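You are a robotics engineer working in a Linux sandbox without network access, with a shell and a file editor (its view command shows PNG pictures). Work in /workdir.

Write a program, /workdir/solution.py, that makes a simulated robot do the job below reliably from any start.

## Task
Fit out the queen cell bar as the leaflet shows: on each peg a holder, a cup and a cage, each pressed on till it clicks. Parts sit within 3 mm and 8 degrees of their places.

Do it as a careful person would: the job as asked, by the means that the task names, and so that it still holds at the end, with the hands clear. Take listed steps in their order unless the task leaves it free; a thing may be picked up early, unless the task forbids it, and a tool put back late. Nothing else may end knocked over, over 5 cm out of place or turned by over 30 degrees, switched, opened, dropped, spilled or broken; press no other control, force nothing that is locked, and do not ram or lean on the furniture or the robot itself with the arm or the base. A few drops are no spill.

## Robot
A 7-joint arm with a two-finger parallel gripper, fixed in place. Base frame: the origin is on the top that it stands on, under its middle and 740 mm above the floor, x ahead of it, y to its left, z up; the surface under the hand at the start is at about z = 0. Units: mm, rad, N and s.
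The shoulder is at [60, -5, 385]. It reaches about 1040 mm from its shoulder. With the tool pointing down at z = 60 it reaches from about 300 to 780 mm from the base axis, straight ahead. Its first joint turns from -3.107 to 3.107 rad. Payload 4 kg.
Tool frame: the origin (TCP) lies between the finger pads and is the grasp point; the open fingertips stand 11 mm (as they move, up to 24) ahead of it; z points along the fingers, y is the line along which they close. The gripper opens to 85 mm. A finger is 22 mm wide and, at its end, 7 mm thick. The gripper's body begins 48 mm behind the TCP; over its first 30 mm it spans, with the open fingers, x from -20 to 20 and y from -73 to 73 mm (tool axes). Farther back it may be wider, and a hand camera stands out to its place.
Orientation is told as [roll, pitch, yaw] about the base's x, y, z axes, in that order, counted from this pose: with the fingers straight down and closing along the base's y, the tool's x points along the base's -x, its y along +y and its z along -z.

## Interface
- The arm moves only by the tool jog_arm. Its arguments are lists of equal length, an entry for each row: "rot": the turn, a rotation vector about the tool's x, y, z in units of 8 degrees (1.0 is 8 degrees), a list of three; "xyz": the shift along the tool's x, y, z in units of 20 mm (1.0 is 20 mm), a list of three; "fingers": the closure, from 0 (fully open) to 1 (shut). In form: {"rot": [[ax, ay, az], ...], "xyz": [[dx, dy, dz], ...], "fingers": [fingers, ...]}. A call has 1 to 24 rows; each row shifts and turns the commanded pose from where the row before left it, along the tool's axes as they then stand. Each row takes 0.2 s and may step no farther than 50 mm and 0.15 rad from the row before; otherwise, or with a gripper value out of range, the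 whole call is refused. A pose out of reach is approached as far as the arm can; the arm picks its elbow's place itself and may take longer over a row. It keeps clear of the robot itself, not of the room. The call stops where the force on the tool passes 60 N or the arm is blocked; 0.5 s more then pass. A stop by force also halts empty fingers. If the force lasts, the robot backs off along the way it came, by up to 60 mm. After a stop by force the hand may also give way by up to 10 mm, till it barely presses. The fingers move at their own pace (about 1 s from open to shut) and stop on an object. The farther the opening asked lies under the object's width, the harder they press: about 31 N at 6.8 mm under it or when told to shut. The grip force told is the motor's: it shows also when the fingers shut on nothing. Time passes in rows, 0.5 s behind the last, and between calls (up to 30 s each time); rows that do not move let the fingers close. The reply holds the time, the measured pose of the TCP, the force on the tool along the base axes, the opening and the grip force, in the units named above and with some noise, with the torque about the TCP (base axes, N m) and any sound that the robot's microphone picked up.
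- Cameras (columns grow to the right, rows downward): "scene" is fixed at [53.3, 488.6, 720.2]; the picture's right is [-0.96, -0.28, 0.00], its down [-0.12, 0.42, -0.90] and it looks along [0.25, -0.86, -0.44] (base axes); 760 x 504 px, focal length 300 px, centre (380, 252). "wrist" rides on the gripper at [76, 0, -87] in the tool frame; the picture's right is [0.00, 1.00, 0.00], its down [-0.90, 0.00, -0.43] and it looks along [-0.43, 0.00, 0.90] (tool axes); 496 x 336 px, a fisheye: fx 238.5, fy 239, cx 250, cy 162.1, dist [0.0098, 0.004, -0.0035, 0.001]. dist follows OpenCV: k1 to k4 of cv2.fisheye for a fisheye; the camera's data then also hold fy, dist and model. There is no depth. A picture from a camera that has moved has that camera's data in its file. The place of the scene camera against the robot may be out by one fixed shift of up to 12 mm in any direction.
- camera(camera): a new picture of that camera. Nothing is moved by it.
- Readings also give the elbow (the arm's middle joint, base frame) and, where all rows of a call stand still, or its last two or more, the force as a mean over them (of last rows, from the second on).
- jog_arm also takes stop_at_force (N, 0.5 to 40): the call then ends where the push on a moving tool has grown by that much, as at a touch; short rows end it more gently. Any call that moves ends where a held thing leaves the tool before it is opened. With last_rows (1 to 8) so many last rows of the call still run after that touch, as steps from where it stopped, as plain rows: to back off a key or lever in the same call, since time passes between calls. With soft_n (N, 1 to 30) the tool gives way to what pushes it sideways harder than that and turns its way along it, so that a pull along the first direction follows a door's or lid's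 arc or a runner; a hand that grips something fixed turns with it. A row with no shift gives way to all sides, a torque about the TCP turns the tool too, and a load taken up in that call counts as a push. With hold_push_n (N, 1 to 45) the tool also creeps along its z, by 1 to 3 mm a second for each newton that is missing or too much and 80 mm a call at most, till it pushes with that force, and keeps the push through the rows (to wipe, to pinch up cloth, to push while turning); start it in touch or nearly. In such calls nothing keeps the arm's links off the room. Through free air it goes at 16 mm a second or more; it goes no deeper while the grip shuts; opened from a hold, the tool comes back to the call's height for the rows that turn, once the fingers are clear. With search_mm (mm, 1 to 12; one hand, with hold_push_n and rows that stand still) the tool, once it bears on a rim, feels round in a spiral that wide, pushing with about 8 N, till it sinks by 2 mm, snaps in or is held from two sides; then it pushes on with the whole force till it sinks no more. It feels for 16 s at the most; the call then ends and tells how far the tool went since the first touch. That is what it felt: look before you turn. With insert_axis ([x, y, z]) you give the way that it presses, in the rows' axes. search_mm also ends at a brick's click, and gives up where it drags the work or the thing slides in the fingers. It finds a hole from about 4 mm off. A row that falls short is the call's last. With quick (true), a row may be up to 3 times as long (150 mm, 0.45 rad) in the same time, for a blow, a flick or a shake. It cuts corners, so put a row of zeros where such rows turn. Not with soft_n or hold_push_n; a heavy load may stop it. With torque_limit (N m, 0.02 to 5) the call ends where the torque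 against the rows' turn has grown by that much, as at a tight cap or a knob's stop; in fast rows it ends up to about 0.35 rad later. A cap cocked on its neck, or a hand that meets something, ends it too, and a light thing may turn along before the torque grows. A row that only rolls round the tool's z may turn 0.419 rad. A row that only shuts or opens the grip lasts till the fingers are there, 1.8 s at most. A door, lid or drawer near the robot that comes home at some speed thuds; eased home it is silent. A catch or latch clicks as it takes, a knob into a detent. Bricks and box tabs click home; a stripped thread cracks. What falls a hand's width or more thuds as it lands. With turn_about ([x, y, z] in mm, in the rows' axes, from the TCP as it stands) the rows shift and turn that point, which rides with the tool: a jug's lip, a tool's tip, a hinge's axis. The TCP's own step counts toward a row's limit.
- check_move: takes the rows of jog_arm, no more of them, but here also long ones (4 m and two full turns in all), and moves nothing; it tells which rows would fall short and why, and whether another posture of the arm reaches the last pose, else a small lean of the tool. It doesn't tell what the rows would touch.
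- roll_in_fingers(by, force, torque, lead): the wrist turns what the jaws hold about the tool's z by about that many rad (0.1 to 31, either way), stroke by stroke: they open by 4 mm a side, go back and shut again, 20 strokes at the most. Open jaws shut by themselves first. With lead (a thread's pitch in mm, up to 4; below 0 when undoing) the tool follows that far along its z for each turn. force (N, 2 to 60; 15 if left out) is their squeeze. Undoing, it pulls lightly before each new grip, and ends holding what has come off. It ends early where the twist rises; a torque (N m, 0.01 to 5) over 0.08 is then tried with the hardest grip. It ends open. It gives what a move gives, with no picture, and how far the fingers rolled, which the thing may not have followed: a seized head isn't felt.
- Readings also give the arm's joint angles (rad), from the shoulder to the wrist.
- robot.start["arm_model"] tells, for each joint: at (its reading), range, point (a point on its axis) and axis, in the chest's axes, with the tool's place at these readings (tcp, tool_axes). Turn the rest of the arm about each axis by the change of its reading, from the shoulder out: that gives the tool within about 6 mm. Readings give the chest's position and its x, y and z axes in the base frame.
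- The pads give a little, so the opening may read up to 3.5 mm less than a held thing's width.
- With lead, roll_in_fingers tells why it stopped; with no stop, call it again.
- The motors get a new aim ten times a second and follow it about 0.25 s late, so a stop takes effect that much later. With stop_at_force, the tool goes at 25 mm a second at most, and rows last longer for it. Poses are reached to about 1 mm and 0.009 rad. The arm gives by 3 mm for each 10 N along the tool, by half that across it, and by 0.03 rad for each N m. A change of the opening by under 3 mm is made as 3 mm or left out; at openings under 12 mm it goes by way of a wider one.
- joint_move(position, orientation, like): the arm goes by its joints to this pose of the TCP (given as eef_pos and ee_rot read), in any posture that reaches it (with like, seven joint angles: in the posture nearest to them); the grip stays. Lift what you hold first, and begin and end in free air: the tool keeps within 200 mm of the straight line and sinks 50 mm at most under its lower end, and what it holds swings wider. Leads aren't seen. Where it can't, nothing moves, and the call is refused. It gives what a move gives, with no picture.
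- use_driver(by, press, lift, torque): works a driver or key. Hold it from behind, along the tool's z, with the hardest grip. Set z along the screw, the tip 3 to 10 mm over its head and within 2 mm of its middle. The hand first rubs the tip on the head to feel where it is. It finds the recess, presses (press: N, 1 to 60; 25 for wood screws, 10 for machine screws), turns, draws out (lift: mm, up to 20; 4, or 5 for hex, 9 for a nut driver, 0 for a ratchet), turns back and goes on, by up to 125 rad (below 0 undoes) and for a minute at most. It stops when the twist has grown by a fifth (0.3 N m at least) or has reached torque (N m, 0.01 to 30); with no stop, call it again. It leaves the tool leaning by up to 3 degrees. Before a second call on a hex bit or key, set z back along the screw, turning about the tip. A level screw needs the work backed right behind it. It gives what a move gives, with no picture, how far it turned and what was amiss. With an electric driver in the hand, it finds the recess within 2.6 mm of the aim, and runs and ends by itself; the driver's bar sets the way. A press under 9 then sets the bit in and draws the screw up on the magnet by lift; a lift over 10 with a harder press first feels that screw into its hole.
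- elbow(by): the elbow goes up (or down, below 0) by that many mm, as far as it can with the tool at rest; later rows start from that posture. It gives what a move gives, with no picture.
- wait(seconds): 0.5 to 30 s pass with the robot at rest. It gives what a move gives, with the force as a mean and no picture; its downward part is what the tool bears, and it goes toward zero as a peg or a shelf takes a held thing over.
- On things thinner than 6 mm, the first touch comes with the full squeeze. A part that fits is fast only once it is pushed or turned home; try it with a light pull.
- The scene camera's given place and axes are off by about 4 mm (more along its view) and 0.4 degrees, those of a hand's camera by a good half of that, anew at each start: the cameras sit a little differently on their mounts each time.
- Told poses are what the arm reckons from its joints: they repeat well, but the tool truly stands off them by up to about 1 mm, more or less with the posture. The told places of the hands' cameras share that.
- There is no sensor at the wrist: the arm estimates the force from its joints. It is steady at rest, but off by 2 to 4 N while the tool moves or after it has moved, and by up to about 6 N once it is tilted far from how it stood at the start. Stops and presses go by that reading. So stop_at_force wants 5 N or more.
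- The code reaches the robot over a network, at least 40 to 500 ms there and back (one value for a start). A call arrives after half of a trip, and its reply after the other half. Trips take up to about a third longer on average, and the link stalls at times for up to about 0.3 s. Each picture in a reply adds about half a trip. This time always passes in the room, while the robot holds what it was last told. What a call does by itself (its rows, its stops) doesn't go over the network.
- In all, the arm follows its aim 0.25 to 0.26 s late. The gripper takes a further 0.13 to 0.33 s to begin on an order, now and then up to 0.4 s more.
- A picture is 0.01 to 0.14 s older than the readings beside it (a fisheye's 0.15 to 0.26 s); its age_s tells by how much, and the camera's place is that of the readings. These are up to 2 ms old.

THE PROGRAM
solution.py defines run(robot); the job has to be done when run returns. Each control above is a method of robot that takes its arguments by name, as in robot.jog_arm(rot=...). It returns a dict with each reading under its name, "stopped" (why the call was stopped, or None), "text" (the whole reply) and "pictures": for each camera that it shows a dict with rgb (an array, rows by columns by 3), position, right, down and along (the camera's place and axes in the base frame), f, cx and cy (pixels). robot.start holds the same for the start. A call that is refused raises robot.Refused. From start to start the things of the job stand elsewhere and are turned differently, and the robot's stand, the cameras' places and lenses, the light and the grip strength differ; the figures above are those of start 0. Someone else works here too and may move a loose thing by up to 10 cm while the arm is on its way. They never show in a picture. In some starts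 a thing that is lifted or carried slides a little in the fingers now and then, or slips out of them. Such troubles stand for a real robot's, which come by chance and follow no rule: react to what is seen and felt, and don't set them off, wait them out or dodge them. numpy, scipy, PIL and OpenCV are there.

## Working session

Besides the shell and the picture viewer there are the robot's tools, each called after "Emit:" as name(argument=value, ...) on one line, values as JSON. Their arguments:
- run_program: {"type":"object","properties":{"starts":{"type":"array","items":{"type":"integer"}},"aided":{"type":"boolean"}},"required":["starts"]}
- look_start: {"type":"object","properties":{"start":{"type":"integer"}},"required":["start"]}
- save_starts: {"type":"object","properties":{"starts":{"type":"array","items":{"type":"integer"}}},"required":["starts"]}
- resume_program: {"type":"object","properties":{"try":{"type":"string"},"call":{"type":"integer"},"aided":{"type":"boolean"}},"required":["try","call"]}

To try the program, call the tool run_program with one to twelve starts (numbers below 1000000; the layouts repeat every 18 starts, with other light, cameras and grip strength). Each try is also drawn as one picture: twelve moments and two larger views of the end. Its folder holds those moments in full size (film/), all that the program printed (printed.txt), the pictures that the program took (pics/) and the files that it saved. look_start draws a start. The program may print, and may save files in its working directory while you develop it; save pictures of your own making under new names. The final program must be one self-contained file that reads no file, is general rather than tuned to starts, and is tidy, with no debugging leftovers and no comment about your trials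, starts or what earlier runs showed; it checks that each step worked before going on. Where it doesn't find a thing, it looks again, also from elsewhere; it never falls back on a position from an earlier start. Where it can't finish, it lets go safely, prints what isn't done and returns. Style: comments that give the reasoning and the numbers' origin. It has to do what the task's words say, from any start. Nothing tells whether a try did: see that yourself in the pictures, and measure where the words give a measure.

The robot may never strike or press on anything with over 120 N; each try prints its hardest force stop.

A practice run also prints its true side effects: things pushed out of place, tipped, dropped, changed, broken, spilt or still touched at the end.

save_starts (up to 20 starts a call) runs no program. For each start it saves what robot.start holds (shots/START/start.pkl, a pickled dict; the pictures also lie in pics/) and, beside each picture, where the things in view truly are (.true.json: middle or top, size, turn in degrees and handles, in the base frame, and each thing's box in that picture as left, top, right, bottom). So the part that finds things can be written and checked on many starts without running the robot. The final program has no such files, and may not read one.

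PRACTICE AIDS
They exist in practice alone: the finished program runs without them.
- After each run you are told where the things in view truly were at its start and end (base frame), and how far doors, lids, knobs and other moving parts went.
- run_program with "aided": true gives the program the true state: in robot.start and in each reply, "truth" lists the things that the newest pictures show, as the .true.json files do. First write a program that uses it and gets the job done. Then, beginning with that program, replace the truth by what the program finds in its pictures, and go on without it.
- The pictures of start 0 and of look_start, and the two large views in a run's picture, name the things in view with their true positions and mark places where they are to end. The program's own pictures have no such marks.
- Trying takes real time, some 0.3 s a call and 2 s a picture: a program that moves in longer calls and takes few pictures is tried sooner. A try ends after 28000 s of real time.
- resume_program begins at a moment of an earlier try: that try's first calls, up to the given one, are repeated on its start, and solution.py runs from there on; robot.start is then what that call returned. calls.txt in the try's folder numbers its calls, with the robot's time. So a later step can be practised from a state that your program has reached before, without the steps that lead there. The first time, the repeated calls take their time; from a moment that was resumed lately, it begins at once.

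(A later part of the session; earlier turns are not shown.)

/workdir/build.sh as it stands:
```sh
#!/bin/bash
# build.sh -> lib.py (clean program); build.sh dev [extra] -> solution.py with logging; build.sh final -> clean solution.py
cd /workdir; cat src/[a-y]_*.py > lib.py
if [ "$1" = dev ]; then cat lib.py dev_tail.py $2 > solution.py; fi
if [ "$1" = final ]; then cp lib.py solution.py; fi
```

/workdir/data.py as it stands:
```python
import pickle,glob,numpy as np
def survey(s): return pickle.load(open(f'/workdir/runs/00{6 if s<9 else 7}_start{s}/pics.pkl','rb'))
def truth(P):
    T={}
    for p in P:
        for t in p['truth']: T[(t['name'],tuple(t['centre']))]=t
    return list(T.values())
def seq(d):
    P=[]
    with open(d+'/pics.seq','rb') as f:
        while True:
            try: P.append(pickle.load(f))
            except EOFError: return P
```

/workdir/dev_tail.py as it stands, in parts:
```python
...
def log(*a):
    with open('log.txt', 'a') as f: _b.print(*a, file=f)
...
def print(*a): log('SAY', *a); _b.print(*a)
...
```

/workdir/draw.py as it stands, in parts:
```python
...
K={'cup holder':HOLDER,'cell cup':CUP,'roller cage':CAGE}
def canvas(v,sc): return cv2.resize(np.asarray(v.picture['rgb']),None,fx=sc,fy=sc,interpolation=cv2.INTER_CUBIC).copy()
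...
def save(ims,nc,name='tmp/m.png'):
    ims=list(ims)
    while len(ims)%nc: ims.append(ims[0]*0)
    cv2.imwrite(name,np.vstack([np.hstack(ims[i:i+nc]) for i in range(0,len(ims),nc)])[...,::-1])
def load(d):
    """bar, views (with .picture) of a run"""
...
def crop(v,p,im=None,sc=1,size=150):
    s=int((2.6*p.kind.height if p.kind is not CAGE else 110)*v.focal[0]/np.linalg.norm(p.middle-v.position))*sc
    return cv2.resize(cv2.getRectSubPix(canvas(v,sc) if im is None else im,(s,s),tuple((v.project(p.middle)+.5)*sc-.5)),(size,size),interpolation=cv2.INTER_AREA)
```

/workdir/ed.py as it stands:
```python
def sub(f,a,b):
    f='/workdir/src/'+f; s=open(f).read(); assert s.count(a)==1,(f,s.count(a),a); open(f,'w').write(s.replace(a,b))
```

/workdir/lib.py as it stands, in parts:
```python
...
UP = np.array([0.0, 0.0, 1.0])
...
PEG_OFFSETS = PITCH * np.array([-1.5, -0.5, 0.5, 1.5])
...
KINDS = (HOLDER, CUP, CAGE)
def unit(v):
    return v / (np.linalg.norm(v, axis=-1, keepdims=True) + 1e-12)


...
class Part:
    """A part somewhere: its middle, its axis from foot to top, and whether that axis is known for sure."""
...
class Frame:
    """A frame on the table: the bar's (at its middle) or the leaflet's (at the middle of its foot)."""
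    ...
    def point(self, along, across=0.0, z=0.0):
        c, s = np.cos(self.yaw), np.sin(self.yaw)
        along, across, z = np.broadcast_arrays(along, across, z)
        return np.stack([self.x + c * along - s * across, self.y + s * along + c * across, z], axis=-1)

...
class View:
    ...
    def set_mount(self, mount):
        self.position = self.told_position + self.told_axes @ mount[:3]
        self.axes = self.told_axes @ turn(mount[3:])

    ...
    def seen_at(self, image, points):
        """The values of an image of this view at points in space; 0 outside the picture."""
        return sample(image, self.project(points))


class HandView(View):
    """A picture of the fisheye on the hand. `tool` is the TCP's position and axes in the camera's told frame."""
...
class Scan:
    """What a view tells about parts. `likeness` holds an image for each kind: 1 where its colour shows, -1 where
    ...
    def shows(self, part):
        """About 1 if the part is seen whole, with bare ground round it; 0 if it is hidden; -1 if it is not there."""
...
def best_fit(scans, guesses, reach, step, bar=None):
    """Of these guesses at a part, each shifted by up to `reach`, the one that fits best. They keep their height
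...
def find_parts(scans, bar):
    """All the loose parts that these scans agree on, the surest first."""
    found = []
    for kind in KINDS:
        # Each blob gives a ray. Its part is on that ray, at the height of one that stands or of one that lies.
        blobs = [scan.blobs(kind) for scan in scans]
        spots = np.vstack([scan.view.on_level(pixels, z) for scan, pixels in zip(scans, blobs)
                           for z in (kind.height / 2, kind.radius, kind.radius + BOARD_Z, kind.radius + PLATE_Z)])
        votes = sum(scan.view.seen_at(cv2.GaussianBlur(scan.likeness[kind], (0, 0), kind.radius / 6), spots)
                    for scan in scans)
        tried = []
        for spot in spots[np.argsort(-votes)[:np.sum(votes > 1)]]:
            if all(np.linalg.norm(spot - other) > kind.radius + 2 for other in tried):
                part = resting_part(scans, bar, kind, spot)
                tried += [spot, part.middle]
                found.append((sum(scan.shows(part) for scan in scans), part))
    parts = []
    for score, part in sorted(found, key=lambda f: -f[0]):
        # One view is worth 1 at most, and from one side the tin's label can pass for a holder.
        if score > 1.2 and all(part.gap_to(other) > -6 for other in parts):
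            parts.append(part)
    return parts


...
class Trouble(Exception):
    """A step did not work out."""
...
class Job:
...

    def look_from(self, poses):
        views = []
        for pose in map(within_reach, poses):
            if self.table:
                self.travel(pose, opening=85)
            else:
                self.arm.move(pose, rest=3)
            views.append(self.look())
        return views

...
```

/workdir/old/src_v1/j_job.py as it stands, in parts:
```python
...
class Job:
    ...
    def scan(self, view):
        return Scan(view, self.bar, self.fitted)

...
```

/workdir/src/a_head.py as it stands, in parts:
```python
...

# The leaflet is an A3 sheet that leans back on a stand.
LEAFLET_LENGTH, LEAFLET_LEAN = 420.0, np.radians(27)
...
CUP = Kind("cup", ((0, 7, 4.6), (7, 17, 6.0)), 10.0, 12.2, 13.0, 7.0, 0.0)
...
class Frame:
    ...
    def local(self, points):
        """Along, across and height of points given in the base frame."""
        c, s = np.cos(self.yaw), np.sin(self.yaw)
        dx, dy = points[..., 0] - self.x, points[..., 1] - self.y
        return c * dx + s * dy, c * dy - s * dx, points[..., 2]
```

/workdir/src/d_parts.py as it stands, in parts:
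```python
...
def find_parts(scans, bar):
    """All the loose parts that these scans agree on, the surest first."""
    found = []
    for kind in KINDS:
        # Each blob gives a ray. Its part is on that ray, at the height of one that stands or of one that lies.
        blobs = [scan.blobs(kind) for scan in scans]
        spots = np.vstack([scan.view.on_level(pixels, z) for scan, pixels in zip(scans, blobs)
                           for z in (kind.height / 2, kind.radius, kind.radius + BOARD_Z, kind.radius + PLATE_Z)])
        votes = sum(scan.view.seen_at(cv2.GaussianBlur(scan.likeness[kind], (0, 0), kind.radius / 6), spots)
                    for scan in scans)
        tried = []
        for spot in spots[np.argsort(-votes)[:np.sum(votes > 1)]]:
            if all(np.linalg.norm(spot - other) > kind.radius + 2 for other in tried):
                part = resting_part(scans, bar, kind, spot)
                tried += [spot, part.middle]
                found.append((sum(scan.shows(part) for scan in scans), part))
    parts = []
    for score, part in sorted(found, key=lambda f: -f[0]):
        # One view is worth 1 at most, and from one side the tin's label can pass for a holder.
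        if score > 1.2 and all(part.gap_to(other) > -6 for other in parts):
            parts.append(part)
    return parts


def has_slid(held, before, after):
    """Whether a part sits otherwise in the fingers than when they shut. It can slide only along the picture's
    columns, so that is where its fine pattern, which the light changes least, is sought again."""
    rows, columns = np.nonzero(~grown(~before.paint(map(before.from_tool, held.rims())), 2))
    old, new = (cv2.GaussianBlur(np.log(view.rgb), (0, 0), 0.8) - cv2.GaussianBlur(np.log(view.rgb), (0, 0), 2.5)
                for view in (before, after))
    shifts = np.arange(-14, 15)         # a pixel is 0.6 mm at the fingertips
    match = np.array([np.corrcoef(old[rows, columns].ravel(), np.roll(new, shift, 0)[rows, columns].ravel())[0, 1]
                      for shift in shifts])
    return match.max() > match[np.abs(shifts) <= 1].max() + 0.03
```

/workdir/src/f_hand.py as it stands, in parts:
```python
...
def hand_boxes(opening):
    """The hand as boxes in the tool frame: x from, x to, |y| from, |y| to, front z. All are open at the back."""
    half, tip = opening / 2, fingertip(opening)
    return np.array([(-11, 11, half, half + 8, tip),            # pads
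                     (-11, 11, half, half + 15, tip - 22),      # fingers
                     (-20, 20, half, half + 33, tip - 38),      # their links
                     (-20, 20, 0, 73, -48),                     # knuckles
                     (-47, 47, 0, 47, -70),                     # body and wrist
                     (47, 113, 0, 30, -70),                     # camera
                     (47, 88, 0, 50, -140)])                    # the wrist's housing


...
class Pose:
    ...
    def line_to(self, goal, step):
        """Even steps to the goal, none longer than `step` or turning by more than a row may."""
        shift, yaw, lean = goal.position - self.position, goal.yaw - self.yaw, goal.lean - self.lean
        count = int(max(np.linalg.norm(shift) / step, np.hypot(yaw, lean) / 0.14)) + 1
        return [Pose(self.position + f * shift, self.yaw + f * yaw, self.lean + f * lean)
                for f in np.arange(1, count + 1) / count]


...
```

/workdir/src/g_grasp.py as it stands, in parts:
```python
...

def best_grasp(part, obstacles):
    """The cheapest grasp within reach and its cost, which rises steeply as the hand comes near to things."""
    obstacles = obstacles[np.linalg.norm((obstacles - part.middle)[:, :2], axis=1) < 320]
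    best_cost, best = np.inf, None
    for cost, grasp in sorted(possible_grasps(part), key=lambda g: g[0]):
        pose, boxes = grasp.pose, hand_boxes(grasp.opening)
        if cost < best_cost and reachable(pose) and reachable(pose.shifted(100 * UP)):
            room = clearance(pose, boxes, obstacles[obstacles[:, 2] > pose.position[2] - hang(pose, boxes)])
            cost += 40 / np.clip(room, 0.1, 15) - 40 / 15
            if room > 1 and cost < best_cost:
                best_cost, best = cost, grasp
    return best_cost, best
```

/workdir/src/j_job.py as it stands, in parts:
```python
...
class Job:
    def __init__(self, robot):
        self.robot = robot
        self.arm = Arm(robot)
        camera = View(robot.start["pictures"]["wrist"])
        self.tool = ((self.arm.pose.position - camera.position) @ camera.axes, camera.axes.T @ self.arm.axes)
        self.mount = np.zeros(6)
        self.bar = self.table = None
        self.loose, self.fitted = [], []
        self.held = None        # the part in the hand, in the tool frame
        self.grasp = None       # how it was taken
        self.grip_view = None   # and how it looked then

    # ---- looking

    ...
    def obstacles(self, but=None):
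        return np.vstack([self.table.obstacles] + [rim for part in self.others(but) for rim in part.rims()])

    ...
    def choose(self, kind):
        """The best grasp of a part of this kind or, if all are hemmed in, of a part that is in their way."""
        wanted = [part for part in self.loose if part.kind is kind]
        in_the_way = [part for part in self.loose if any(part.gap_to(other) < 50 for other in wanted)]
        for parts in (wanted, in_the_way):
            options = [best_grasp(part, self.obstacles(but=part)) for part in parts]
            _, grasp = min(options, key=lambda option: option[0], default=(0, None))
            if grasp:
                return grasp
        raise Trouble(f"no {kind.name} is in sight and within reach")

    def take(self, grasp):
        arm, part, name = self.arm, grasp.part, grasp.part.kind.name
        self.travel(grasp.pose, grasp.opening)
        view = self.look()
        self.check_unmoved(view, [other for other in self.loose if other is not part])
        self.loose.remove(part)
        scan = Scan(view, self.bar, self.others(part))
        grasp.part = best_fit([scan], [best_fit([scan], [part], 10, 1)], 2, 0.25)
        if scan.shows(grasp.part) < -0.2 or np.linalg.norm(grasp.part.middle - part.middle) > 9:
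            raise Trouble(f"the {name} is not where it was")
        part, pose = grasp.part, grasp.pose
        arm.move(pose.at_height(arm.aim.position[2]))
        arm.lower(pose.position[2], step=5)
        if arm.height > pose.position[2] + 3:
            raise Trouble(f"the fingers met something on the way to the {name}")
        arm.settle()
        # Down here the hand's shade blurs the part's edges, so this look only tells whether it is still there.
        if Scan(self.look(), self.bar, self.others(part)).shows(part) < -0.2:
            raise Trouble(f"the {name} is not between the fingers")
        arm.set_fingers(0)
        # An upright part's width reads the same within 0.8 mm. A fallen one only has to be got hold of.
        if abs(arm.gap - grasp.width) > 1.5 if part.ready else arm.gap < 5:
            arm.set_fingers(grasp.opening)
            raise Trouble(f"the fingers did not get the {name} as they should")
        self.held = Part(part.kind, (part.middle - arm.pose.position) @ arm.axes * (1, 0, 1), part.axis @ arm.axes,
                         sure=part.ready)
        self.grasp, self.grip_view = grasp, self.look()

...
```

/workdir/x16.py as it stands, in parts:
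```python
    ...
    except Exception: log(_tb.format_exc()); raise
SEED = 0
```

View /workdir/tmp/m.png

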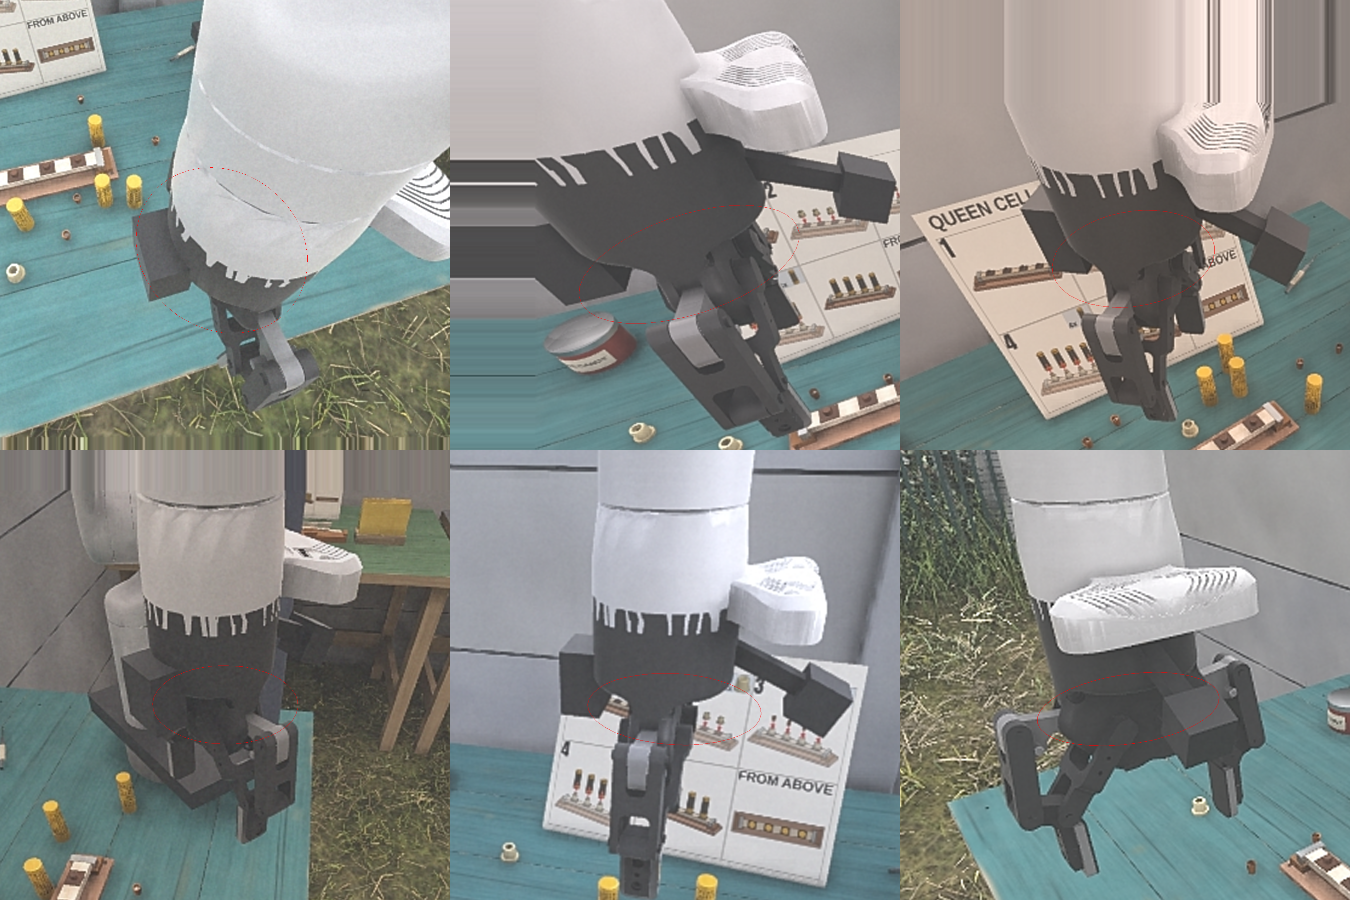

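```bash
cd /workdir; cat > t_hov.py <<'E'
from draw import *
import re
O=pickle.load(open('err.pkl','rb')); R=[]
KN={k.name:k for k in KINDS}
for d,o in O.items():
    bar,V=load(d); bar=Frame(*o['b2']); L=open(d+'/log.txt').read().split('\n'); VC={v.call:v for v in V}
    for i,l in enumerate(L):
        if l.startswith('TAKE'):
            kind=KN[re.match(r'TAKE G\((\w+)',l)[1]]; n=np.array(re.findall(r'-?\d+\.\d*',l),float)
            pic=[x for x in L[i:i+8] if ' PIC ' in x]
            if not pic: continue
            v=VC[int(pic[0].split()[0])]; v.set_mount(o['m'])
            p=Part(kind,n[:3],unit(n[3:6]))
            fitted=[Part(K[t['name']],np.array(t['centre']),UP) for t in v.truth if t['name'] in K and t['centre'][2]>44]
            T=[np.array(t['centre']) for t in v.truth if K.get(t['name']) is kind and np.linalg.norm(t['centre']-p.middle)<12]
            if not T: continue
            s=Scan(v,bar,fitted+[Part(K[t['name']],np.array(t['centre']),UP) for t in v.truth if t['name'] in K and t['tilt']<5 and np.linalg.norm(t['centre']-p.middle)>12])
            f=best_fit([s],[best_fit([s],[p],10,1)],2,.25)
            R.append((s.shows(f),s.shows(p),kind.name,p.ready,((p.middle-T[0])@v.tool_axes)[:2],((f.middle-T[0])@v.tool_axes)[:2],d[5:],v.call))
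R.sort(key=lambda r:r[0])
for r in R[:25]: print('%.2f %.2f'%r[:2],*r[2:])
for k in KN:
    for rd in (True,False):
        X=[r for r in R if r[2]==k and r[3]==rd and r[0]>.5]
        print(k,rd,len(X),*[f"{np.mean([r[j] for r in X],0)} rms{np.sqrt(np.mean([r[j]**2 for r in X],0))} max{np.abs([r[j] for r in X]).max(0)} |" for j in (4,5)])
E
python t_hov.py; cat t_miss.py
```

```text
0.01 0.01 cup False [-0.19 -0.61] [-0.19 -0.61] 022_start1034 264
0.13 0.12 cup False [ 1.49 -0.19] [ 5.98 -0.46] 022_start1061 302
0.29 0.28 holder False [1.15 0.79] [0.55 0.68] 020_start1007 125
0.47 0.38 cage False [ 2.53 -0.49] [-0.36 -0.16] 022_start1057 564
0.54 0.55 cage True [-0.53  1.27] [-1.43  0.57] 022_start1057 519
0.54 0.54 cage True [0.01 0.36] [-0.07  0.02] 014_start12 292
0.57 0.62 cage True [ 0.03 -0.41] [-0.93 -0.27] 014_start15 422
0.58 0.58 holder False [ 0.68 -0.29] [ 0.68 -0.29] 020_start1061 127
0.58 0.61 cage True [ 0.17 -0.88] [-0.93 -0.26] 014_start15 350
0.58 0.59 cage True [-0.79  0.23] [-1.55  0.48] 022_start1077 368
0.59 0.64 cage True [ 0.33 -0.51] [-0.77  0.13] 014_start15 302
0.60 0.64 cage True [ 0.11 -0.38] [-0.64 -0.15] 014_start15 398
0.60 0.63 cage True [ 0.5  -0.75] [-0.6  -0.13] 014_start15 374
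0.61 0.60 holder False [-0.2  0. ] [0.23 0.04] 022_start1057 143
0.62 0.66 cage True [ 0.36 -0.6 ] [-0.74  0.03] 014_start15 326
0.63 0.66 holder False [0.29 0.82] [-0.15  1.43] 022_start1007 128
0.66 0.65 cage True [ 1.93 -1.62] [ 1.6 -0.9] 022_start1001 427
0.71 0.69 cup False [-1.33  0.48] [-0.89  0.14] 022_start1057 362
0.72 0.76 cage True [ 1.37 -0.64] [-0.55 -0.31] 014_start15 278
0.73 0.73 cage True [ 1.07 -0.54] [-0.3   0.25] 015_start15 273
0.74 0.57 cup True [-0.83 -1.74] [-0.74 -0.5 ] 022_start1001 302
0.76 0.77 cage True [-0.28  0.65] [-0.76  0.52] 015_start6 319
0.77 0.50 cup True [0.36 1.25] [-0.48 -0.08] 015_start3 192
0.77 0.77 cage True [-0.59 -0.42] [-0.04 -0.49] 022_start1077 336
0.77 0.76 holder False [0.36 1.69] [0.61 1.68] 022_start1034 122
holder True 104 [ 0.14 -0.33] rms[1.   0.81] max[3.33 1.92] | [ 0.28 -0.18] rms[0.79 0.63] max[2.06 1.64] |
holder False 14 [-0.12 -0.18] rms[0.49 0.87] max[0.98 1.69] | [ 0.02 -0.17] rms[0.55 0.91] max[0.98 1.68] |
cup True 93 [ 0.07 -0.04] rms[0.88 0.99] max[2.25 2.47] | [-0.6  -0.17] rms[0.95 0.56] max[2.18 1.57] |
cup False 10 [-0.32  0.33] rms[0.55 0.65] max[1.33 1.42] | [-0.12  0.3 ] rms[0.41 0.68] max[0.89 1.42] |
cage True 78 [ 0.09 -0.24] rms[0.93 0.76] max[2.66 1.87] | [ 0.22 -0.17] rms[1.03 0.51] max[2.31 1.23] |
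cage False 16 [-0.33  0.56] rms[0.75 0.91] max[1.49 1.47] | [-0.09  0.35] rms[0.74 0.58] max[1.33 1.04] |
from t_ex import *
for d,a,b in (('020_start1034',262,280),('020_start1001',104,136),('020_start1007',101,117),('020_start1007',234,250),('020_start1061',82,98),('020_start1015',349,365)):
    bar,V=load(d); W=[v for v in V if a<v.call<b]; S=[Scan(v,bar,fitted(bar,W)) for v in W]
    print(d,[(p.kind.name,p.middle,p.axis,float(round(sum(s.shows(p) for s in S),1))) for p in find_parts(S,bar) if not p.ready])
```

```bash
cd /workdir; python - <<'E'
from ed import sub
sub('f_hand.py','''                     (47, 113, 0, 30, -70),                     # camera
''','''                     (47, 113, 0, 30, -70),                     # camera
                     (-66, -47, 0, 26, -78),                    # cable socket
''')
sub('d_parts.py','''    return match.max() > match[np.abs(shifts) <= 1].max() + 0.03
''','''    # A match under 0.25 tells nothing: a cage may have hidden the part when it was taken.
    return match.max() > max(match[np.abs(shifts) <= 1].max() + 0.03, 0.25)
''')
sub('g_grasp.py','''def best_grasp(part, obstacles):
    """The cheapest grasp within reach and its cost, which rises steeply as the hand comes near to things."""
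''','''def best_grasp(part, obstacles, failed=()):
    """The cheapest grasp within reach and its cost, which rises steeply as the hand comes near to things,
    and for each of the `failed` poses that it would repeat."""
''')
sub('g_grasp.py','''        pose, boxes = grasp.pose, hand_boxes(grasp.opening)
''','''        pose, boxes = grasp.pose, hand_boxes(grasp.opening)
        cost += 15 * sum(len(pose.line_to(other, step=5)) == 1 for other in failed)
''')
sub('j_job.py','''best_grasp(part, self.obstacles(but=part)) for part in parts]''','''best_grasp(part, self.obstacles(but=part), self.failed) for part in parts]''')
sub('j_job.py','''        self.grip_view = None   # and how it looked then
''','''        self.grip_view = None   # and how it looked then
        self.failed = []        # the poses of grasps that came to nothing
''')
sub('j_job.py','''        grasp.part = best_fit([scan], [best_fit([scan], [part], 10, 1)], 2, 0.25)
        if scan.shows(grasp.part) < -0.2 or np.linalg.norm(grasp.part.middle - part.middle) > 9:
            raise Trouble(f"the {name} is not where it was")
        part, pose = grasp.part, grasp.pose
''','''        seen = best_fit([scan], [best_fit([scan], [part], 10, 1)], 2, 0.25)
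        if scan.shows(seen) > 0.25:     # else it is half hidden from here, and the earlier views knew better
            grasp.part = seen
        if scan.shows(grasp.part) < -0.2 or np.linalg.norm(grasp.part.middle - part.middle) > 9:
            raise Trouble(f"the {name} is not where it was")
        part, pose = grasp.part, grasp.pose
        self.failed.append(pose)
''')
sub('j_job.py','''        self.held = Part(part.kind, (part.middle''','''        self.failed.pop()
        self.held = Part(part.kind, (part.middle''')
E
cat > tmp/v.py <<'E'
import sys; sys.path.insert(0,'.')
from draw import *
O=pickle.load(open('err.pkl','rb')); ims=[]
for d in ['runs/022_start1061','runs/022_start1001','runs/015_start4','runs/022_start1077','runs/014_start15','runs/015_start6']:
    o=O[d]; W=[HandView(p,o['m'],o['tool'],p['opening']) for p in o['pics']]; bar=Frame(*o['b2'])
    a,c=np.meshgrid(np.arange(-900,900,4),np.arange(700,-700,-4)); P=bar.point(a,c,0)
    n=sum(v.seen_at(v.table,P) for v in W); n2=sum(v.seen_at(v.table&(v.yellowness<.2),P) for v in W)
    im=np.uint8(np.dstack([np.clip(n*128,0,255),np.clip(n2*128,0,255),np.clip(n2*128,0,255)])); im[::25,:,2]=128; im[:,::25,2]=128; ims.append(im)
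save(ims,3)
E
./build.sh; python tmp/v.py
```

```text
(no output)
```

View /workdir/tmp/m.png

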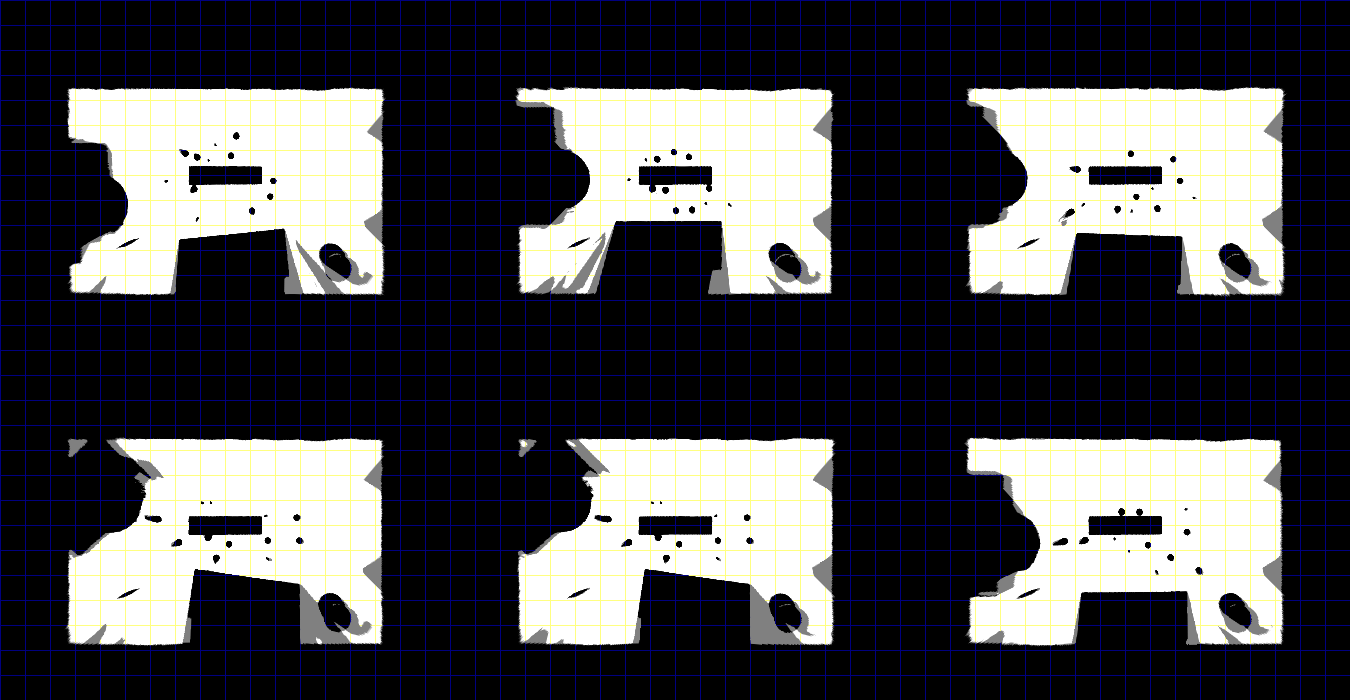

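```bash
cd /workdir; python - <<'E'
from ed import sub
sub('a_head.py','''# The leaflet is an A3''','''# Parts are sought this far along and across the bar. Beyond that the table ends, on one side at a wall.
WORK_AREA = (550.0, 300.0)

# The leaflet is an A3''')
sub('d_parts.py','''        votes = sum(scan.view.seen_at(cv2.GaussianBlur''','''        along, across, _ = bar.local(spots)
        spots = spots[(np.abs(along) < WORK_AREA[0]) & (np.abs(across) < WORK_AREA[1])]
        votes = sum(scan.view.seen_at(cv2.GaussianBlur''')
E
./build.sh; cat > tmp/v.py <<'E'
import sys; sys.path.insert(0,'.')
from t_ex import *
for d,a,b in (('022_start1061',264,294),('022_start1061',308,340),('022_start1061',354,387),('022_start1061',450,482)):
    bar,V=load(d); W=[v for v in V if a<v.call<b and 'examine' not in v.who]; S=[Scan(v,bar,fitted(bar,W)) for v in W]
    print(d,len(W),[(p.kind.name,p.middle,p.axis,float(round(sum(s.shows(p) for s in S),1))) for p in find_parts(S,bar) if not p.ready])
    p=Part(CUP,np.array([529,134.5,18]),UP); print(np.array([s.shows(p) for s in S]))
ims=[]
for v,s in zip(W,S):
    im=canvas(v,4); ims.append(crop(v,p,im,4)); l=cv2.resize(np.uint8(s.likeness[CUP]*127+127),None,fx=4,fy=4,interpolation=0); ims.append(crop(v,p,np.dstack([l]*3),4))
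save(ims,10)
E
python tmp/v.py
```

```text
022_start1061 14 [('holder', array([580.6 , 115.91,  46.  ]), array([0., 0., 1.]), 2.3), ('cup', array([530.94, 135.68,  18.5 ]), array([-0., -0., -1.]), 1.4)]
[0.05 0.   0.08 0.05 0.   0.13 0.27 0.   0.   0.   0.42 0.   0.   0.  ]
022_start1061 14 [('holder', array([580.85, 116.12,  46.  ]), array([0., 0., 1.]), 2.4)]
[0.11 0.   0.11 0.1  0.   0.23 0.13 0.   0.   0.   0.17 0.   0.   0.  ]
022_start1061 14 [('holder', array([581.14, 116.14,  46.  ]), array([0., 0., 1.]), 2.1)]
[0.09 0.   0.07 0.06 0.   0.23 0.29 0.   0.   0.   0.25 0.   0.   0.  ]
022_start1061 14 [('holder', array([580.45, 115.21,  46.  ]), array([0., 0., 1.]), 2.5)]
[0.06 0.   0.16 0.05 0.   0.2  0.26 0.   0.   0.   0.25 0.   0.   0.  ]
```

View /workdir/tmp/m.png

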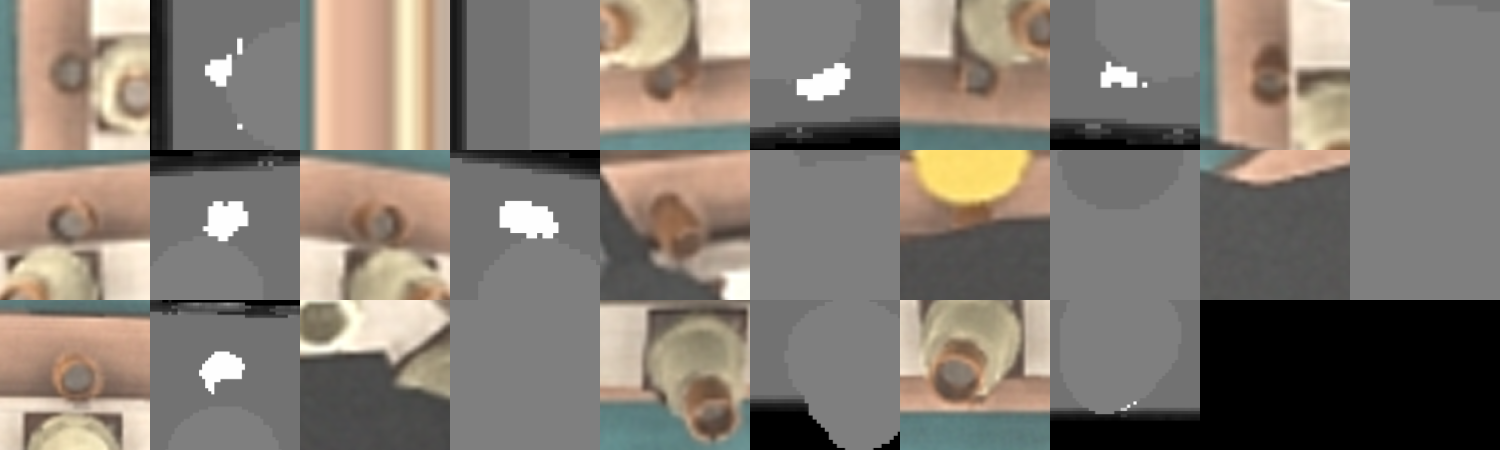

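```bash
cd /workdir; cat > t_ph.py <<'E'
from t_ex import *
import lib,inspect,itertools
src=inspect.getsource(lib.find_parts).replace('score > 1.2','score > 0.25').replace('parts.append(part)','parts.append(part); part.score=score')
exec(src)
for d in sorted(sum([glob.glob('runs/'+a) for a in sys.argv[1:]],[])):
    bar,V=load(d)
    for k,g in itertools.groupby(V,key=lambda v:'look_from' in v.who and 'examine' not in v.who or 'locate' in v.who):
        W=list(g)
        if not k or len(W)<6: continue
        T={tuple(t['centre']):t for v in W for t in v.truth if t['name'] in K}
        F=[Part(K[t['name']],bar.point(PEG_OFFSETS[np.abs(PEG_OFFSETS-bar.local(np.array(c))[0]).argmin()],0,c[2]),UP) for c,t in T.items() if c[2]>44 and t['tilt']<8]
        S=[Scan(v,bar,F) for v in W]; out=[]
        for p in find_parts(S,bar):
            real=any(K[t['name']] is p.kind and np.linalg.norm(c-p.middle)<10 for c,t in T.items())
            if not real or p.score<2: out.append(f"{'real' if real else 'FALSE'} {p.kind.name} {np.array(bar.local(p.middle)).round()} {p.score:.2f}")
        if out: print(d[5:],W[0].call,len(W),out,flush=True)
E
python t_ph.py '022*' > tmp/o1 2>&1 & python t_ph.py '020*' '014*' > tmp/o2 2>&1; wait; cat tmp/o1 tmp/o2 | cut -c1-250
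```

```text
022_start1001 6 11 ['FALSE holder [ 421. -282.   11.] 0.84', 'FALSE holder [54. -0. 47.] 0.66']
022_start1001 96 7 ['FALSE holder [ 422. -282.   11.] 0.92']
022_start1001 213 7 ['FALSE holder [ 421. -282.   11.] 0.88']
022_start1001 319 7 ['real cup [  3. 174.   8.] 1.62', 'FALSE holder [ 421. -282.   11.] 0.89']
022_start1001 369 15 ['FALSE holder [ 422. -282.   11.] 0.91']
022_start1001 466 7 ['FALSE holder [ 421. -282.   11.] 0.88']
022_start1007 6 11 ['FALSE holder [ 421. -283.   11.] 0.68']
022_start1007 107 7 ['real holder [ 142. -197.   11.] 1.31', 'FALSE holder [ 420. -283.   11.] 0.74']
022_start1007 252 15 ['FALSE holder [ 421. -283.   11.] 0.82']
022_start1007 322 7 ['FALSE holder [ 421. -283.   11.] 0.70']
022_start1034 6 11 ['FALSE holder [ 423. -283.   11.] 0.62']
022_start1034 100 7 ['real cup [   1. -179.    8.] 1.34', 'FALSE holder [ 418. -284.   11.] 0.44']
022_start1034 243 7 ['FALSE holder [ 421. -284.   11.] 0.49']
022_start1034 373 7 ['FALSE holder [ 418. -285.   11.] 0.48']
022_start1057 6 11 ['FALSE cup [-91.  28.  16.] 0.51', 'FALSE holder [ 421. -284.   11.] 0.38']
022_start1057 56 7 ['FALSE holder [ 424. -284.   11.] 0.47']
022_start1057 238 7 ['FALSE holder [ 424. -284.   11.] 0.47']
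022_start1057 318 7 ['real cup [106. 191.   8.] 1.83', 'FALSE holder [ 424. -283.   11.] 0.49']
022_start1057 432 15 ['FALSE cup [ 388. -296.    6.] 1.22', 'FALSE holder [ 425. -284.   11.] 0.43']
022_start1057 599 7 ['FALSE cup [-92.  29.  16.] 0.48', 'FALSE holder [ 422. -283.   11.] 0.41']
022_start1061 6 11 ['FALSE holder [ 426. -283.   11.] 0.70']
022_start1061 84 7 ['FALSE holder [ 427. -283.   11.] 0.78']
022_start1061 266 15 ['real cup [30. 21. 18.] 1.28', 'FALSE holder [ 427. -284.   11.] 0.82']
022_start1061 311 15 ['real cup [29. 21. 18.] 0.99', 'FALSE holder [ 430. -284.   11.] 0.79']
022_start1061 358 15 ['real cup [28. 20. 18.] 0.99', 'FALSE holder [ 423. -284.   11.] 0.58']
022_start1061 407 15 ['real cup [29. 20. 18.] 0.98', 'FALSE holder [ 425. -284.   11.] 0.69']
022_start1061 453 30 ['FALSE holder [ 427. -284.   11.] 1.23', 'FALSE cup [-137.   -2.   16.] 0.27']
022_start1077 6 11 ['FALSE holder [ 420. -283.   11.] 0.66']
022_start1077 103 7 ['real cup [ 166. -132.    8.] 1.99', 'FALSE holder [ 419. -283.   11.] 0.64']
022_start1077 214 7 ['real cup [235. 135.   6.] 1.95', 'FALSE holder [ 422. -282.   11.] 0.80']
022_start1077 308 7 ['FALSE holder [ 419. -282.   11.] 0.76']
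022_start1077 467 7 ['FALSE holder [ 423. -283.   11.] 0.70']
022_start1077 494 7 ['FALSE holder [ 422. -283.   11.] 0.76']
022_start1077 521 7 ['FALSE holder [ 419. -283.   11.] 0.50']
022_start1077 549 7 ['FALSE holder [ 426. -283.   11.] 0.70']
022_start1077 577 7 ['FALSE holder [ 420. -282.   11.] 0.80']
022_start1077 604 7 ['FALSE holder [ 422. -284.   11.] 0.57']
014_start12 6 11 ['FALSE holder [ 426. -284.   11.] 0.67', 'FALSE holder [ 406. -275.   11.] 0.45']
014_start12 46 7 ['real cup [  84. -157.    8.] 1.96', 'FALSE holder [ 426. -284.   11.] 0.65']
014_start15 6 11 ['FALSE holder [ 423. -284.   11.] 0.79']
014_start15 281 7 ['FALSE holder [ 422. -284.   11.] 0.72']
014_start15 305 7 ['FALSE holder [ 423. -284.   11.] 0.74']
014_start15 329 7 ['FALSE holder [ 422. -284.   11.] 0.74']
014_start15 353 7 ['FALSE holder [ 421. -283.   11.] 0.71']
014_start15 377 7 ['FALSE holder [ 422. -284.   11.] 0.78']
014_start15 401 7 ['FALSE holder [ 422. -284.   11.] 0.73']
020_start1001 6 11 ['FALSE holder [ 422. -282.   11.] 0.85', 'FALSE holder [54. -0. 47.] 0.62', 'FALSE cup [-90. -40.   6.] 0.54']
020_start1001 107 15 ['FALSE holder [ 422. -282.   11.] 0.85']
020_start1001 143 15 ['FALSE holder [ 422. -281.   11.] 0.89']
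020_start1001 180 15 ['FALSE holder [ 420. -282.   11.] 0.91']
020_start1001 217 15 ['FALSE holder [ 422. -282.   11.] 0.87']
020_start1001 254 15 ['FALSE holder [ 421. -282.   11.] 0.89']
020_start1001 290 15 ['FALSE holder [ 407. -275.   11.] 0.96']
020_start1007 6 11 ['FALSE holder [ 417. -282.   11.] 0.75']
020_start1007 104 7 ['real holder [ 90. -30.  20.] 1.46', 'FALSE holder [ 418. -283.   11.] 0.76']
020_start1007 237 7 ['real cup [  74. -148.    6.] 1.55', 'FALSE holder [ 420. -283.   11.] 0.78']
020_start1015 6 11 ['FALSE holder [ 430. -283.   11.] 0.89']
020_start1015 83 7 ['FALSE holder [ 435. -284.   11.] 1.05']
020_start1015 225 7 ['FALSE holder [ 427. -283.   11.] 0.77']
020_start1015 352 7 ['FALSE holder [ 422. -283.   11.] 0.79']
020_start1034 6 11 ['FALSE holder [ 422. -284.   11.] 0.35']
020_start1034 102 15 ['FALSE holder [ 421. -284.   11.] 0.48']
020_start1034 265 91 ['FALSE holder [ 423. -284.   11.] 2.80', 'FALSE cup [-137.   -9.   16.] 0.84', 'FALSE cup [137. -10.  16.] 0.56']
020_start1061 6 11 ['FALSE holder [ 427. -284.   11.] 0.67']
020_start1061 85 7 ['real holder [ 42. -28.  20.] 1.57', 'FALSE holder [ 425. -282.   11.] 0.70']
020_start1061 195 7 ['FALSE holder [ 424. -283.   11.] 0.57']
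020_start1061 267 7 ['FALSE holder [ 424. -283.   11.] 0.64']
020_start1077 6 11 ['FALSE holder [ 420. -282.   11.] 0.65']
020_start1077 35 7 ['real cup [ 165. -131.    8.] 1.78', 'FALSE holder [ 417. -282.   11.] 0.68']
020_start1077 131 7 ['FALSE holder [ 421. -283.   11.] 0.68']
```

```bash
cd /workdir; python - <<'E'
from ed import sub
sub('a_head.py','''# Parts are sought this far along and across the bar. Beyond that the table ends, on one side at a wall.
WORK_AREA = (550.0, 300.0)
''','''# Parts are sought within this radius of the bar, but less far across it: there the table ends, once at a wall.
WORK_RADIUS, WORK_ACROSS = 465.0, 300.0
''')
sub('d_parts.py','''(np.abs(along) < WORK_AREA[0]) & (np.abs(across) < WORK_AREA[1])''','''(np.hypot(along, across) < WORK_RADIUS) & (np.abs(across) < WORK_ACROSS)''')
sub('d_parts.py','''        # One view is worth 1 at most, and from one side the tin's label can pass for a holder.
        if score > 1.2 and''','''        # A clear view of a part is worth 1. Patches on the bar that pass for one from some side add up to less.
        if score > 0.9 and''')
E
sed -i 's/^SEED = 0/SEED = 1/' x16.py; ./build.sh final; python -c "import solution"
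```

```text
(no output)
```

Emit:
run_program(starts=[18,19,20,21,22,23])

```text
start 18: the program ran to its end; ended at 1259 s after 651 calls; force stops 0; side effects: none; picture: runs/023_start18/film.png
truly, at the start (base frame, mm): cup holder middle [733.0, 55.0, 10.0], turned 11.0 degrees; cell cup middle [457.0, -27.0, 9.0], turned -177.0 degrees; roller cage middle [580.0, 245.0, 36.0], turned -145.0 degrees; cup holder middle [573.0, -95.0, 10.0], turned 79.0 degrees; cell cup middle [337.0, 168.0, 9.0], turned -147.0 degrees; roller cage middle [277.0, -24.0, 36.0], turned -58.0 degrees; cup holder middle [753.0, -161.0, 10.0], turned 99.0 degrees; cell cup middle [591.0, -21.0, 9.0], turned 2.0 degrees; roller cage middle [393.0, 130.0, 36.0], turned -149.0 degrees; cup holder middle [620.0, -90.0, 10.0], turned 119.0 degrees; cell cup middle [377.0, -75.0, 9.0], turned 54.0 degrees; roller cage middle [457.0, 15.0, 36.0], turned -81.0 degrees
truly, at the end (base frame, mm): cup holder middle [419.0, 65.0, 46.0], turned -2.0 degrees; cell cup middle [550.0, -52.0, 9.0], turned -102.0 degrees; roller cage middle [580.0, 245.0, 36.0], turned -145.0 degrees; cup holder middle [473.0, 65.0, 46.0], turned 89.0 degrees; cell cup middle [473.0, 65.0, 58.0], turned -160.0 degrees; roller cage middle [277.0, -24.0, 36.0], turned -58.0 degrees; cup holder middle [581.0, 65.0, 46.0], turned 82.0 degrees; cell cup middle [419.0, 65.0, 58.0], turned 5.0 degrees; roller cage middle [393.0, 130.0, 36.0], turned -149.0 degrees; cup holder middle [527.0, 65.0, 46.0], turned 128.0 degrees; cell cup middle [531.0, 65.0, 60.0], turned -117.0 degrees; roller cage middle [457.0, 15.0, 36.0], turned -81.0 degrees; cell bar leaflet middle [497.0, -254.0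, 133.0], turned -176.0 degrees
a part has slipped from the fingers; looking again
the cup does not go on; looking again
the cup does not go on; looking again
the cup does not go on; looking again
the cup does not go on; looking again
the cup does not go on; looking again
the cup does not go on; looking again
Not done: the cup does not go on
4 of 4 holders are on
2 of 4 cups are on
0 of 4 cages are on

start 19: the program ran to its end; ended at 623 s after 323 calls; force stops 0; side effects: none; picture: runs/023_start19/film.png
truly, at the start (base frame, mm): cup holder middle [697.0, 62.0, 10.0], turned -112.0 degrees; roller cage middle [408.0, -62.0, 36.0], turned -99.0 degrees; cup holder middle [764.0, -81.0, 10.0], turned -72.0 degrees; cell cup middle [319.0, -99.0, 9.0], turned -136.0 degrees; roller cage middle [158.0, -24.0, 36.0], turned 130.0 degrees; cup holder middle [658.0, -62.0, 10.0], turned 58.0 degrees; cell cup middle [473.0, -159.0, 9.0], turned -19.0 degrees; roller cage middle [593.0, -42.0, 36.0], turned -133.0 degrees; cup holder middle [695.0, 7.0, 10.0], turned -173.0 degrees; cell cup middle [356.0, 172.0, 9.0], turned -164.0 degrees; roller cage middle [621.0, 85.0, 36.0], turned 164.0 degrees; cell bar leaflet middle [590.0, -303.0, 133.0], turned -176.0 degrees; grafting tool middle [99.0, -260.0, 4.0], turned -156.0 degrees
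truly, at the end (base frame, mm): roller cage middle [419.0, 15.0, 76.0], turned -89.0 degrees; roller cage middle [581.0, 15.0, 76.0], turned 145.0 degrees; roller cage middle [527.0, 15.0, 76.0], turned -128.0 degrees; roller cage middle [473.0, 15.0, 76.0], turned 155.0 degrees; cell bar leaflet middle [590.0, -303.0, 133.0], turned -176.0 degrees
the cage is not where it seemed to be; looking again
4 of 4 holders are on
4 of 4 cups are on
4 of 4 cages are on

start 20: the program ran to its end; ended at 522 s after 294 calls; force stops 0; side effects: none; picture: runs/023_start20/film.png
truly, at the start (base frame, mm): cup holder middle [473.0, 85.0, 10.0], turned -118.0 degrees; cell cup middle [396.0, 25.0, 9.0], turned -126.0 degrees; roller cage middle [372.0, -162.0, 36.0], turned -167.0 degrees; cup holder middle [487.0, -172.0, 10.0], turned -55.0 degrees; roller cage middle [249.0, -59.0, 36.0], turned 129.0 degrees; cup holder middle [666.0, -174.0, 10.0], turned 152.0 degrees; cell cup middle [490.0, 19.0, 9.0], turned -16.0 degrees; roller cage middle [563.0, -83.0, 36.0], turned -171.0 degrees; cup holder middle [655.0, -12.0, 10.0], turned 113.0 degrees; cell cup middle [540.0, 82.0, 9.0], turned 45.0 degrees; roller cage middle [164.0, -41.0, 36.0], turned 114.0 degrees
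truly, at the end (base frame, mm): roller cage middle [423.0, -35.0, 76.0], turned -140.0 degrees; roller cage middle [477.0, -35.0, 76.0], turned 147.0 degrees; roller cage middle [369.0, -35.0, 76.0], turned -161.0 degrees; roller cage middle [531.0, -35.0, 76.0], turned 136.0 degrees; cell bar leaflet middle [508.0, -352.0, 133.0], turned -179.0 degrees
4 of 4 holders are on
4 of 4 cups are on
4 of 4 cages are on

start 21: the program ran to its end; ended at 680 s after 384 calls; force stops 0; side effects: none; picture: runs/023_start21/film.png
truly, at the start (base frame, mm): cup holder middle [215.0, 515.0, 10.0], turned 63.0 degrees; cell cup middle [501.0, 555.0, 9.0], turned -147.0 degrees; roller cage middle [280.0, 541.0, 36.0], turned 97.0 degrees; cup holder middle [530.0, 532.0, 10.0], turned 130.0 degrees; cell cup middle [298.0, 315.0, 9.0], turned 12.0 degrees; roller cage middle [264.0, 226.0, 36.0], turned 15.0 degrees; cup holder middle [397.0, 401.0, 10.0], turned 175.0 degrees; cell cup middle [333.0, 559.0, 9.0], turned -81.0 degrees; roller cage middle [163.0, 207.0, 36.0], turned 77.0 degrees; cup holder middle [434.0, 546.0, 10.0], turned -23.0 degrees; cell cup middle [225.0, 191.0, 9.0], turned -92.0 degrees; roller cage middle [415.0, 346.0, 36.0], turned 173.0 degrees; cell bar leaflet middle [595.0, 253.0, 133.0], turned -135.0 degrees
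truly, at the end (base frame, mm): roller cage middle [288.0, 381.0, 76.0], turned 73.0 degrees; roller cage middle [250.0, 342.0, 76.0], turned 13.0 degrees; roller cage middle [365.0, 457.0, 76.0], turned 111.0 degrees; roller cage middle [327.0, 419.0, 76.0], turned 172.0 degrees; cell bar leaflet middle [595.0, 253.0, 133.0], turned -135.0 degrees
a part has slipped from the fingers; looking again
4 of 4 holders are on
4 of 4 cups are on
4 of 4 cages are on

start 22: the program ran to its end; ended at 529 s after 308 calls; force stops 0; side effects: none; picture: runs/023_start22/film.png
truly, at the start (base frame, mm): cup holder middle [627.0, -116.0, 10.0], turned 78.0 degrees; roller cage middle [308.0, 39.0, 36.0], turned 12.0 degrees; cup holder middle [544.0, -70.0, 10.0], turned 54.0 degrees; cell cup middle [336.0, -99.0, 9.0], turned 53.0 degrees; roller cage middle [521.0, 101.0, 36.0], turned -174.0 degrees; cup holder middle [690.0, 79.0, 10.0], turned -142.0 degrees; roller cage middle [283.0, -130.0, 36.0], turned 31.0 degrees; cup holder middle [717.0, -7.0, 10.0], turned 27.0 degrees; cell cup middle [526.0, -124.0, 9.0], turned 178.0 degrees; roller cage middle [470.0, -118.0, 36.0], turned -29.0 degrees; cell bar leaflet middle [513.0, -315.0, 133.0], turned 178.0 degrees
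truly, at the end (base frame, mm): roller cage middle [581.0, 15.0, 76.0], turned -8.0 degrees; roller cage middle [419.0, 15.0, 76.0], turned 173.0 degrees; roller cage middle [527.0, 15.0, 76.0], turned 63.0 degrees; roller cage middle [473.0, 15.0, 76.0], turned -13.0 degrees; cell bar leaflet middle [513.0, -315.0, 133.0], turned 178.0 degrees
4 of 4 holders are on
4 of 4 cups are on
4 of 4 cages are on

start 23: the program ran to its end; ended at 554 s after 302 calls; force stops 0; side effects: none; picture: runs/023_start23/film.png
truly, at the start (base frame, mm): cup holder middle [616.0, -51.0, 10.0], turned 169.0 degrees; cell cup middle [684.0, 35.0, 9.0], turned -125.0 degrees; roller cage middle [461.0, 214.0, 36.0], turned 135.0 degrees; cup holder middle [809.0, 124.0, 10.0], turned 2.0 degrees; cell cup middle [514.0, 235.0, 9.0], turned 135.0 degrees; roller cage middle [193.0, 221.0, 36.0], turned -94.0 degrees; cup holder middle [737.0, 181.0, 10.0], turned -45.0 degrees; cell cup middle [446.0, -75.0, 9.0], turned -143.0 degrees; roller cage middle [293.0, 159.0, 36.0], turned 145.0 degrees; cup holder middle [696.0, -66.0, 10.0], turned -90.0 degrees; cell cup middle [431.0, 343.0, 9.0], turned 18.0 degrees; roller cage middle [490.0, 291.0, 36.0], turned -73.0 degrees; cell bar leaflet middle [447.0, -221.0, 133.0], turned -179.0 degrees
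truly, at the end (base frame, mm): cup holder middle [473.0, 115.0, 46.0], turned 175.0 degrees; roller cage middle [419.0, 115.0, 76.0], turned 108.0 degrees; roller cage middle [581.0, 115.0, 76.0], turned -133.0 degrees; roller cage middle [473.0, 115.0, 76.0], turned 111.0 degrees; cup holder middle [527.0, 115.0, 46.0], turned -83.0 degrees; roller cage middle [527.0, 115.0, 76.0], turned -107.0 degrees; cell bar leaflet middle [447.0, -221.0, 133.0], turned -179.0 degrees
4 of 4 holders are on
4 of 4 cups are on
4 of 4 cages are on
```

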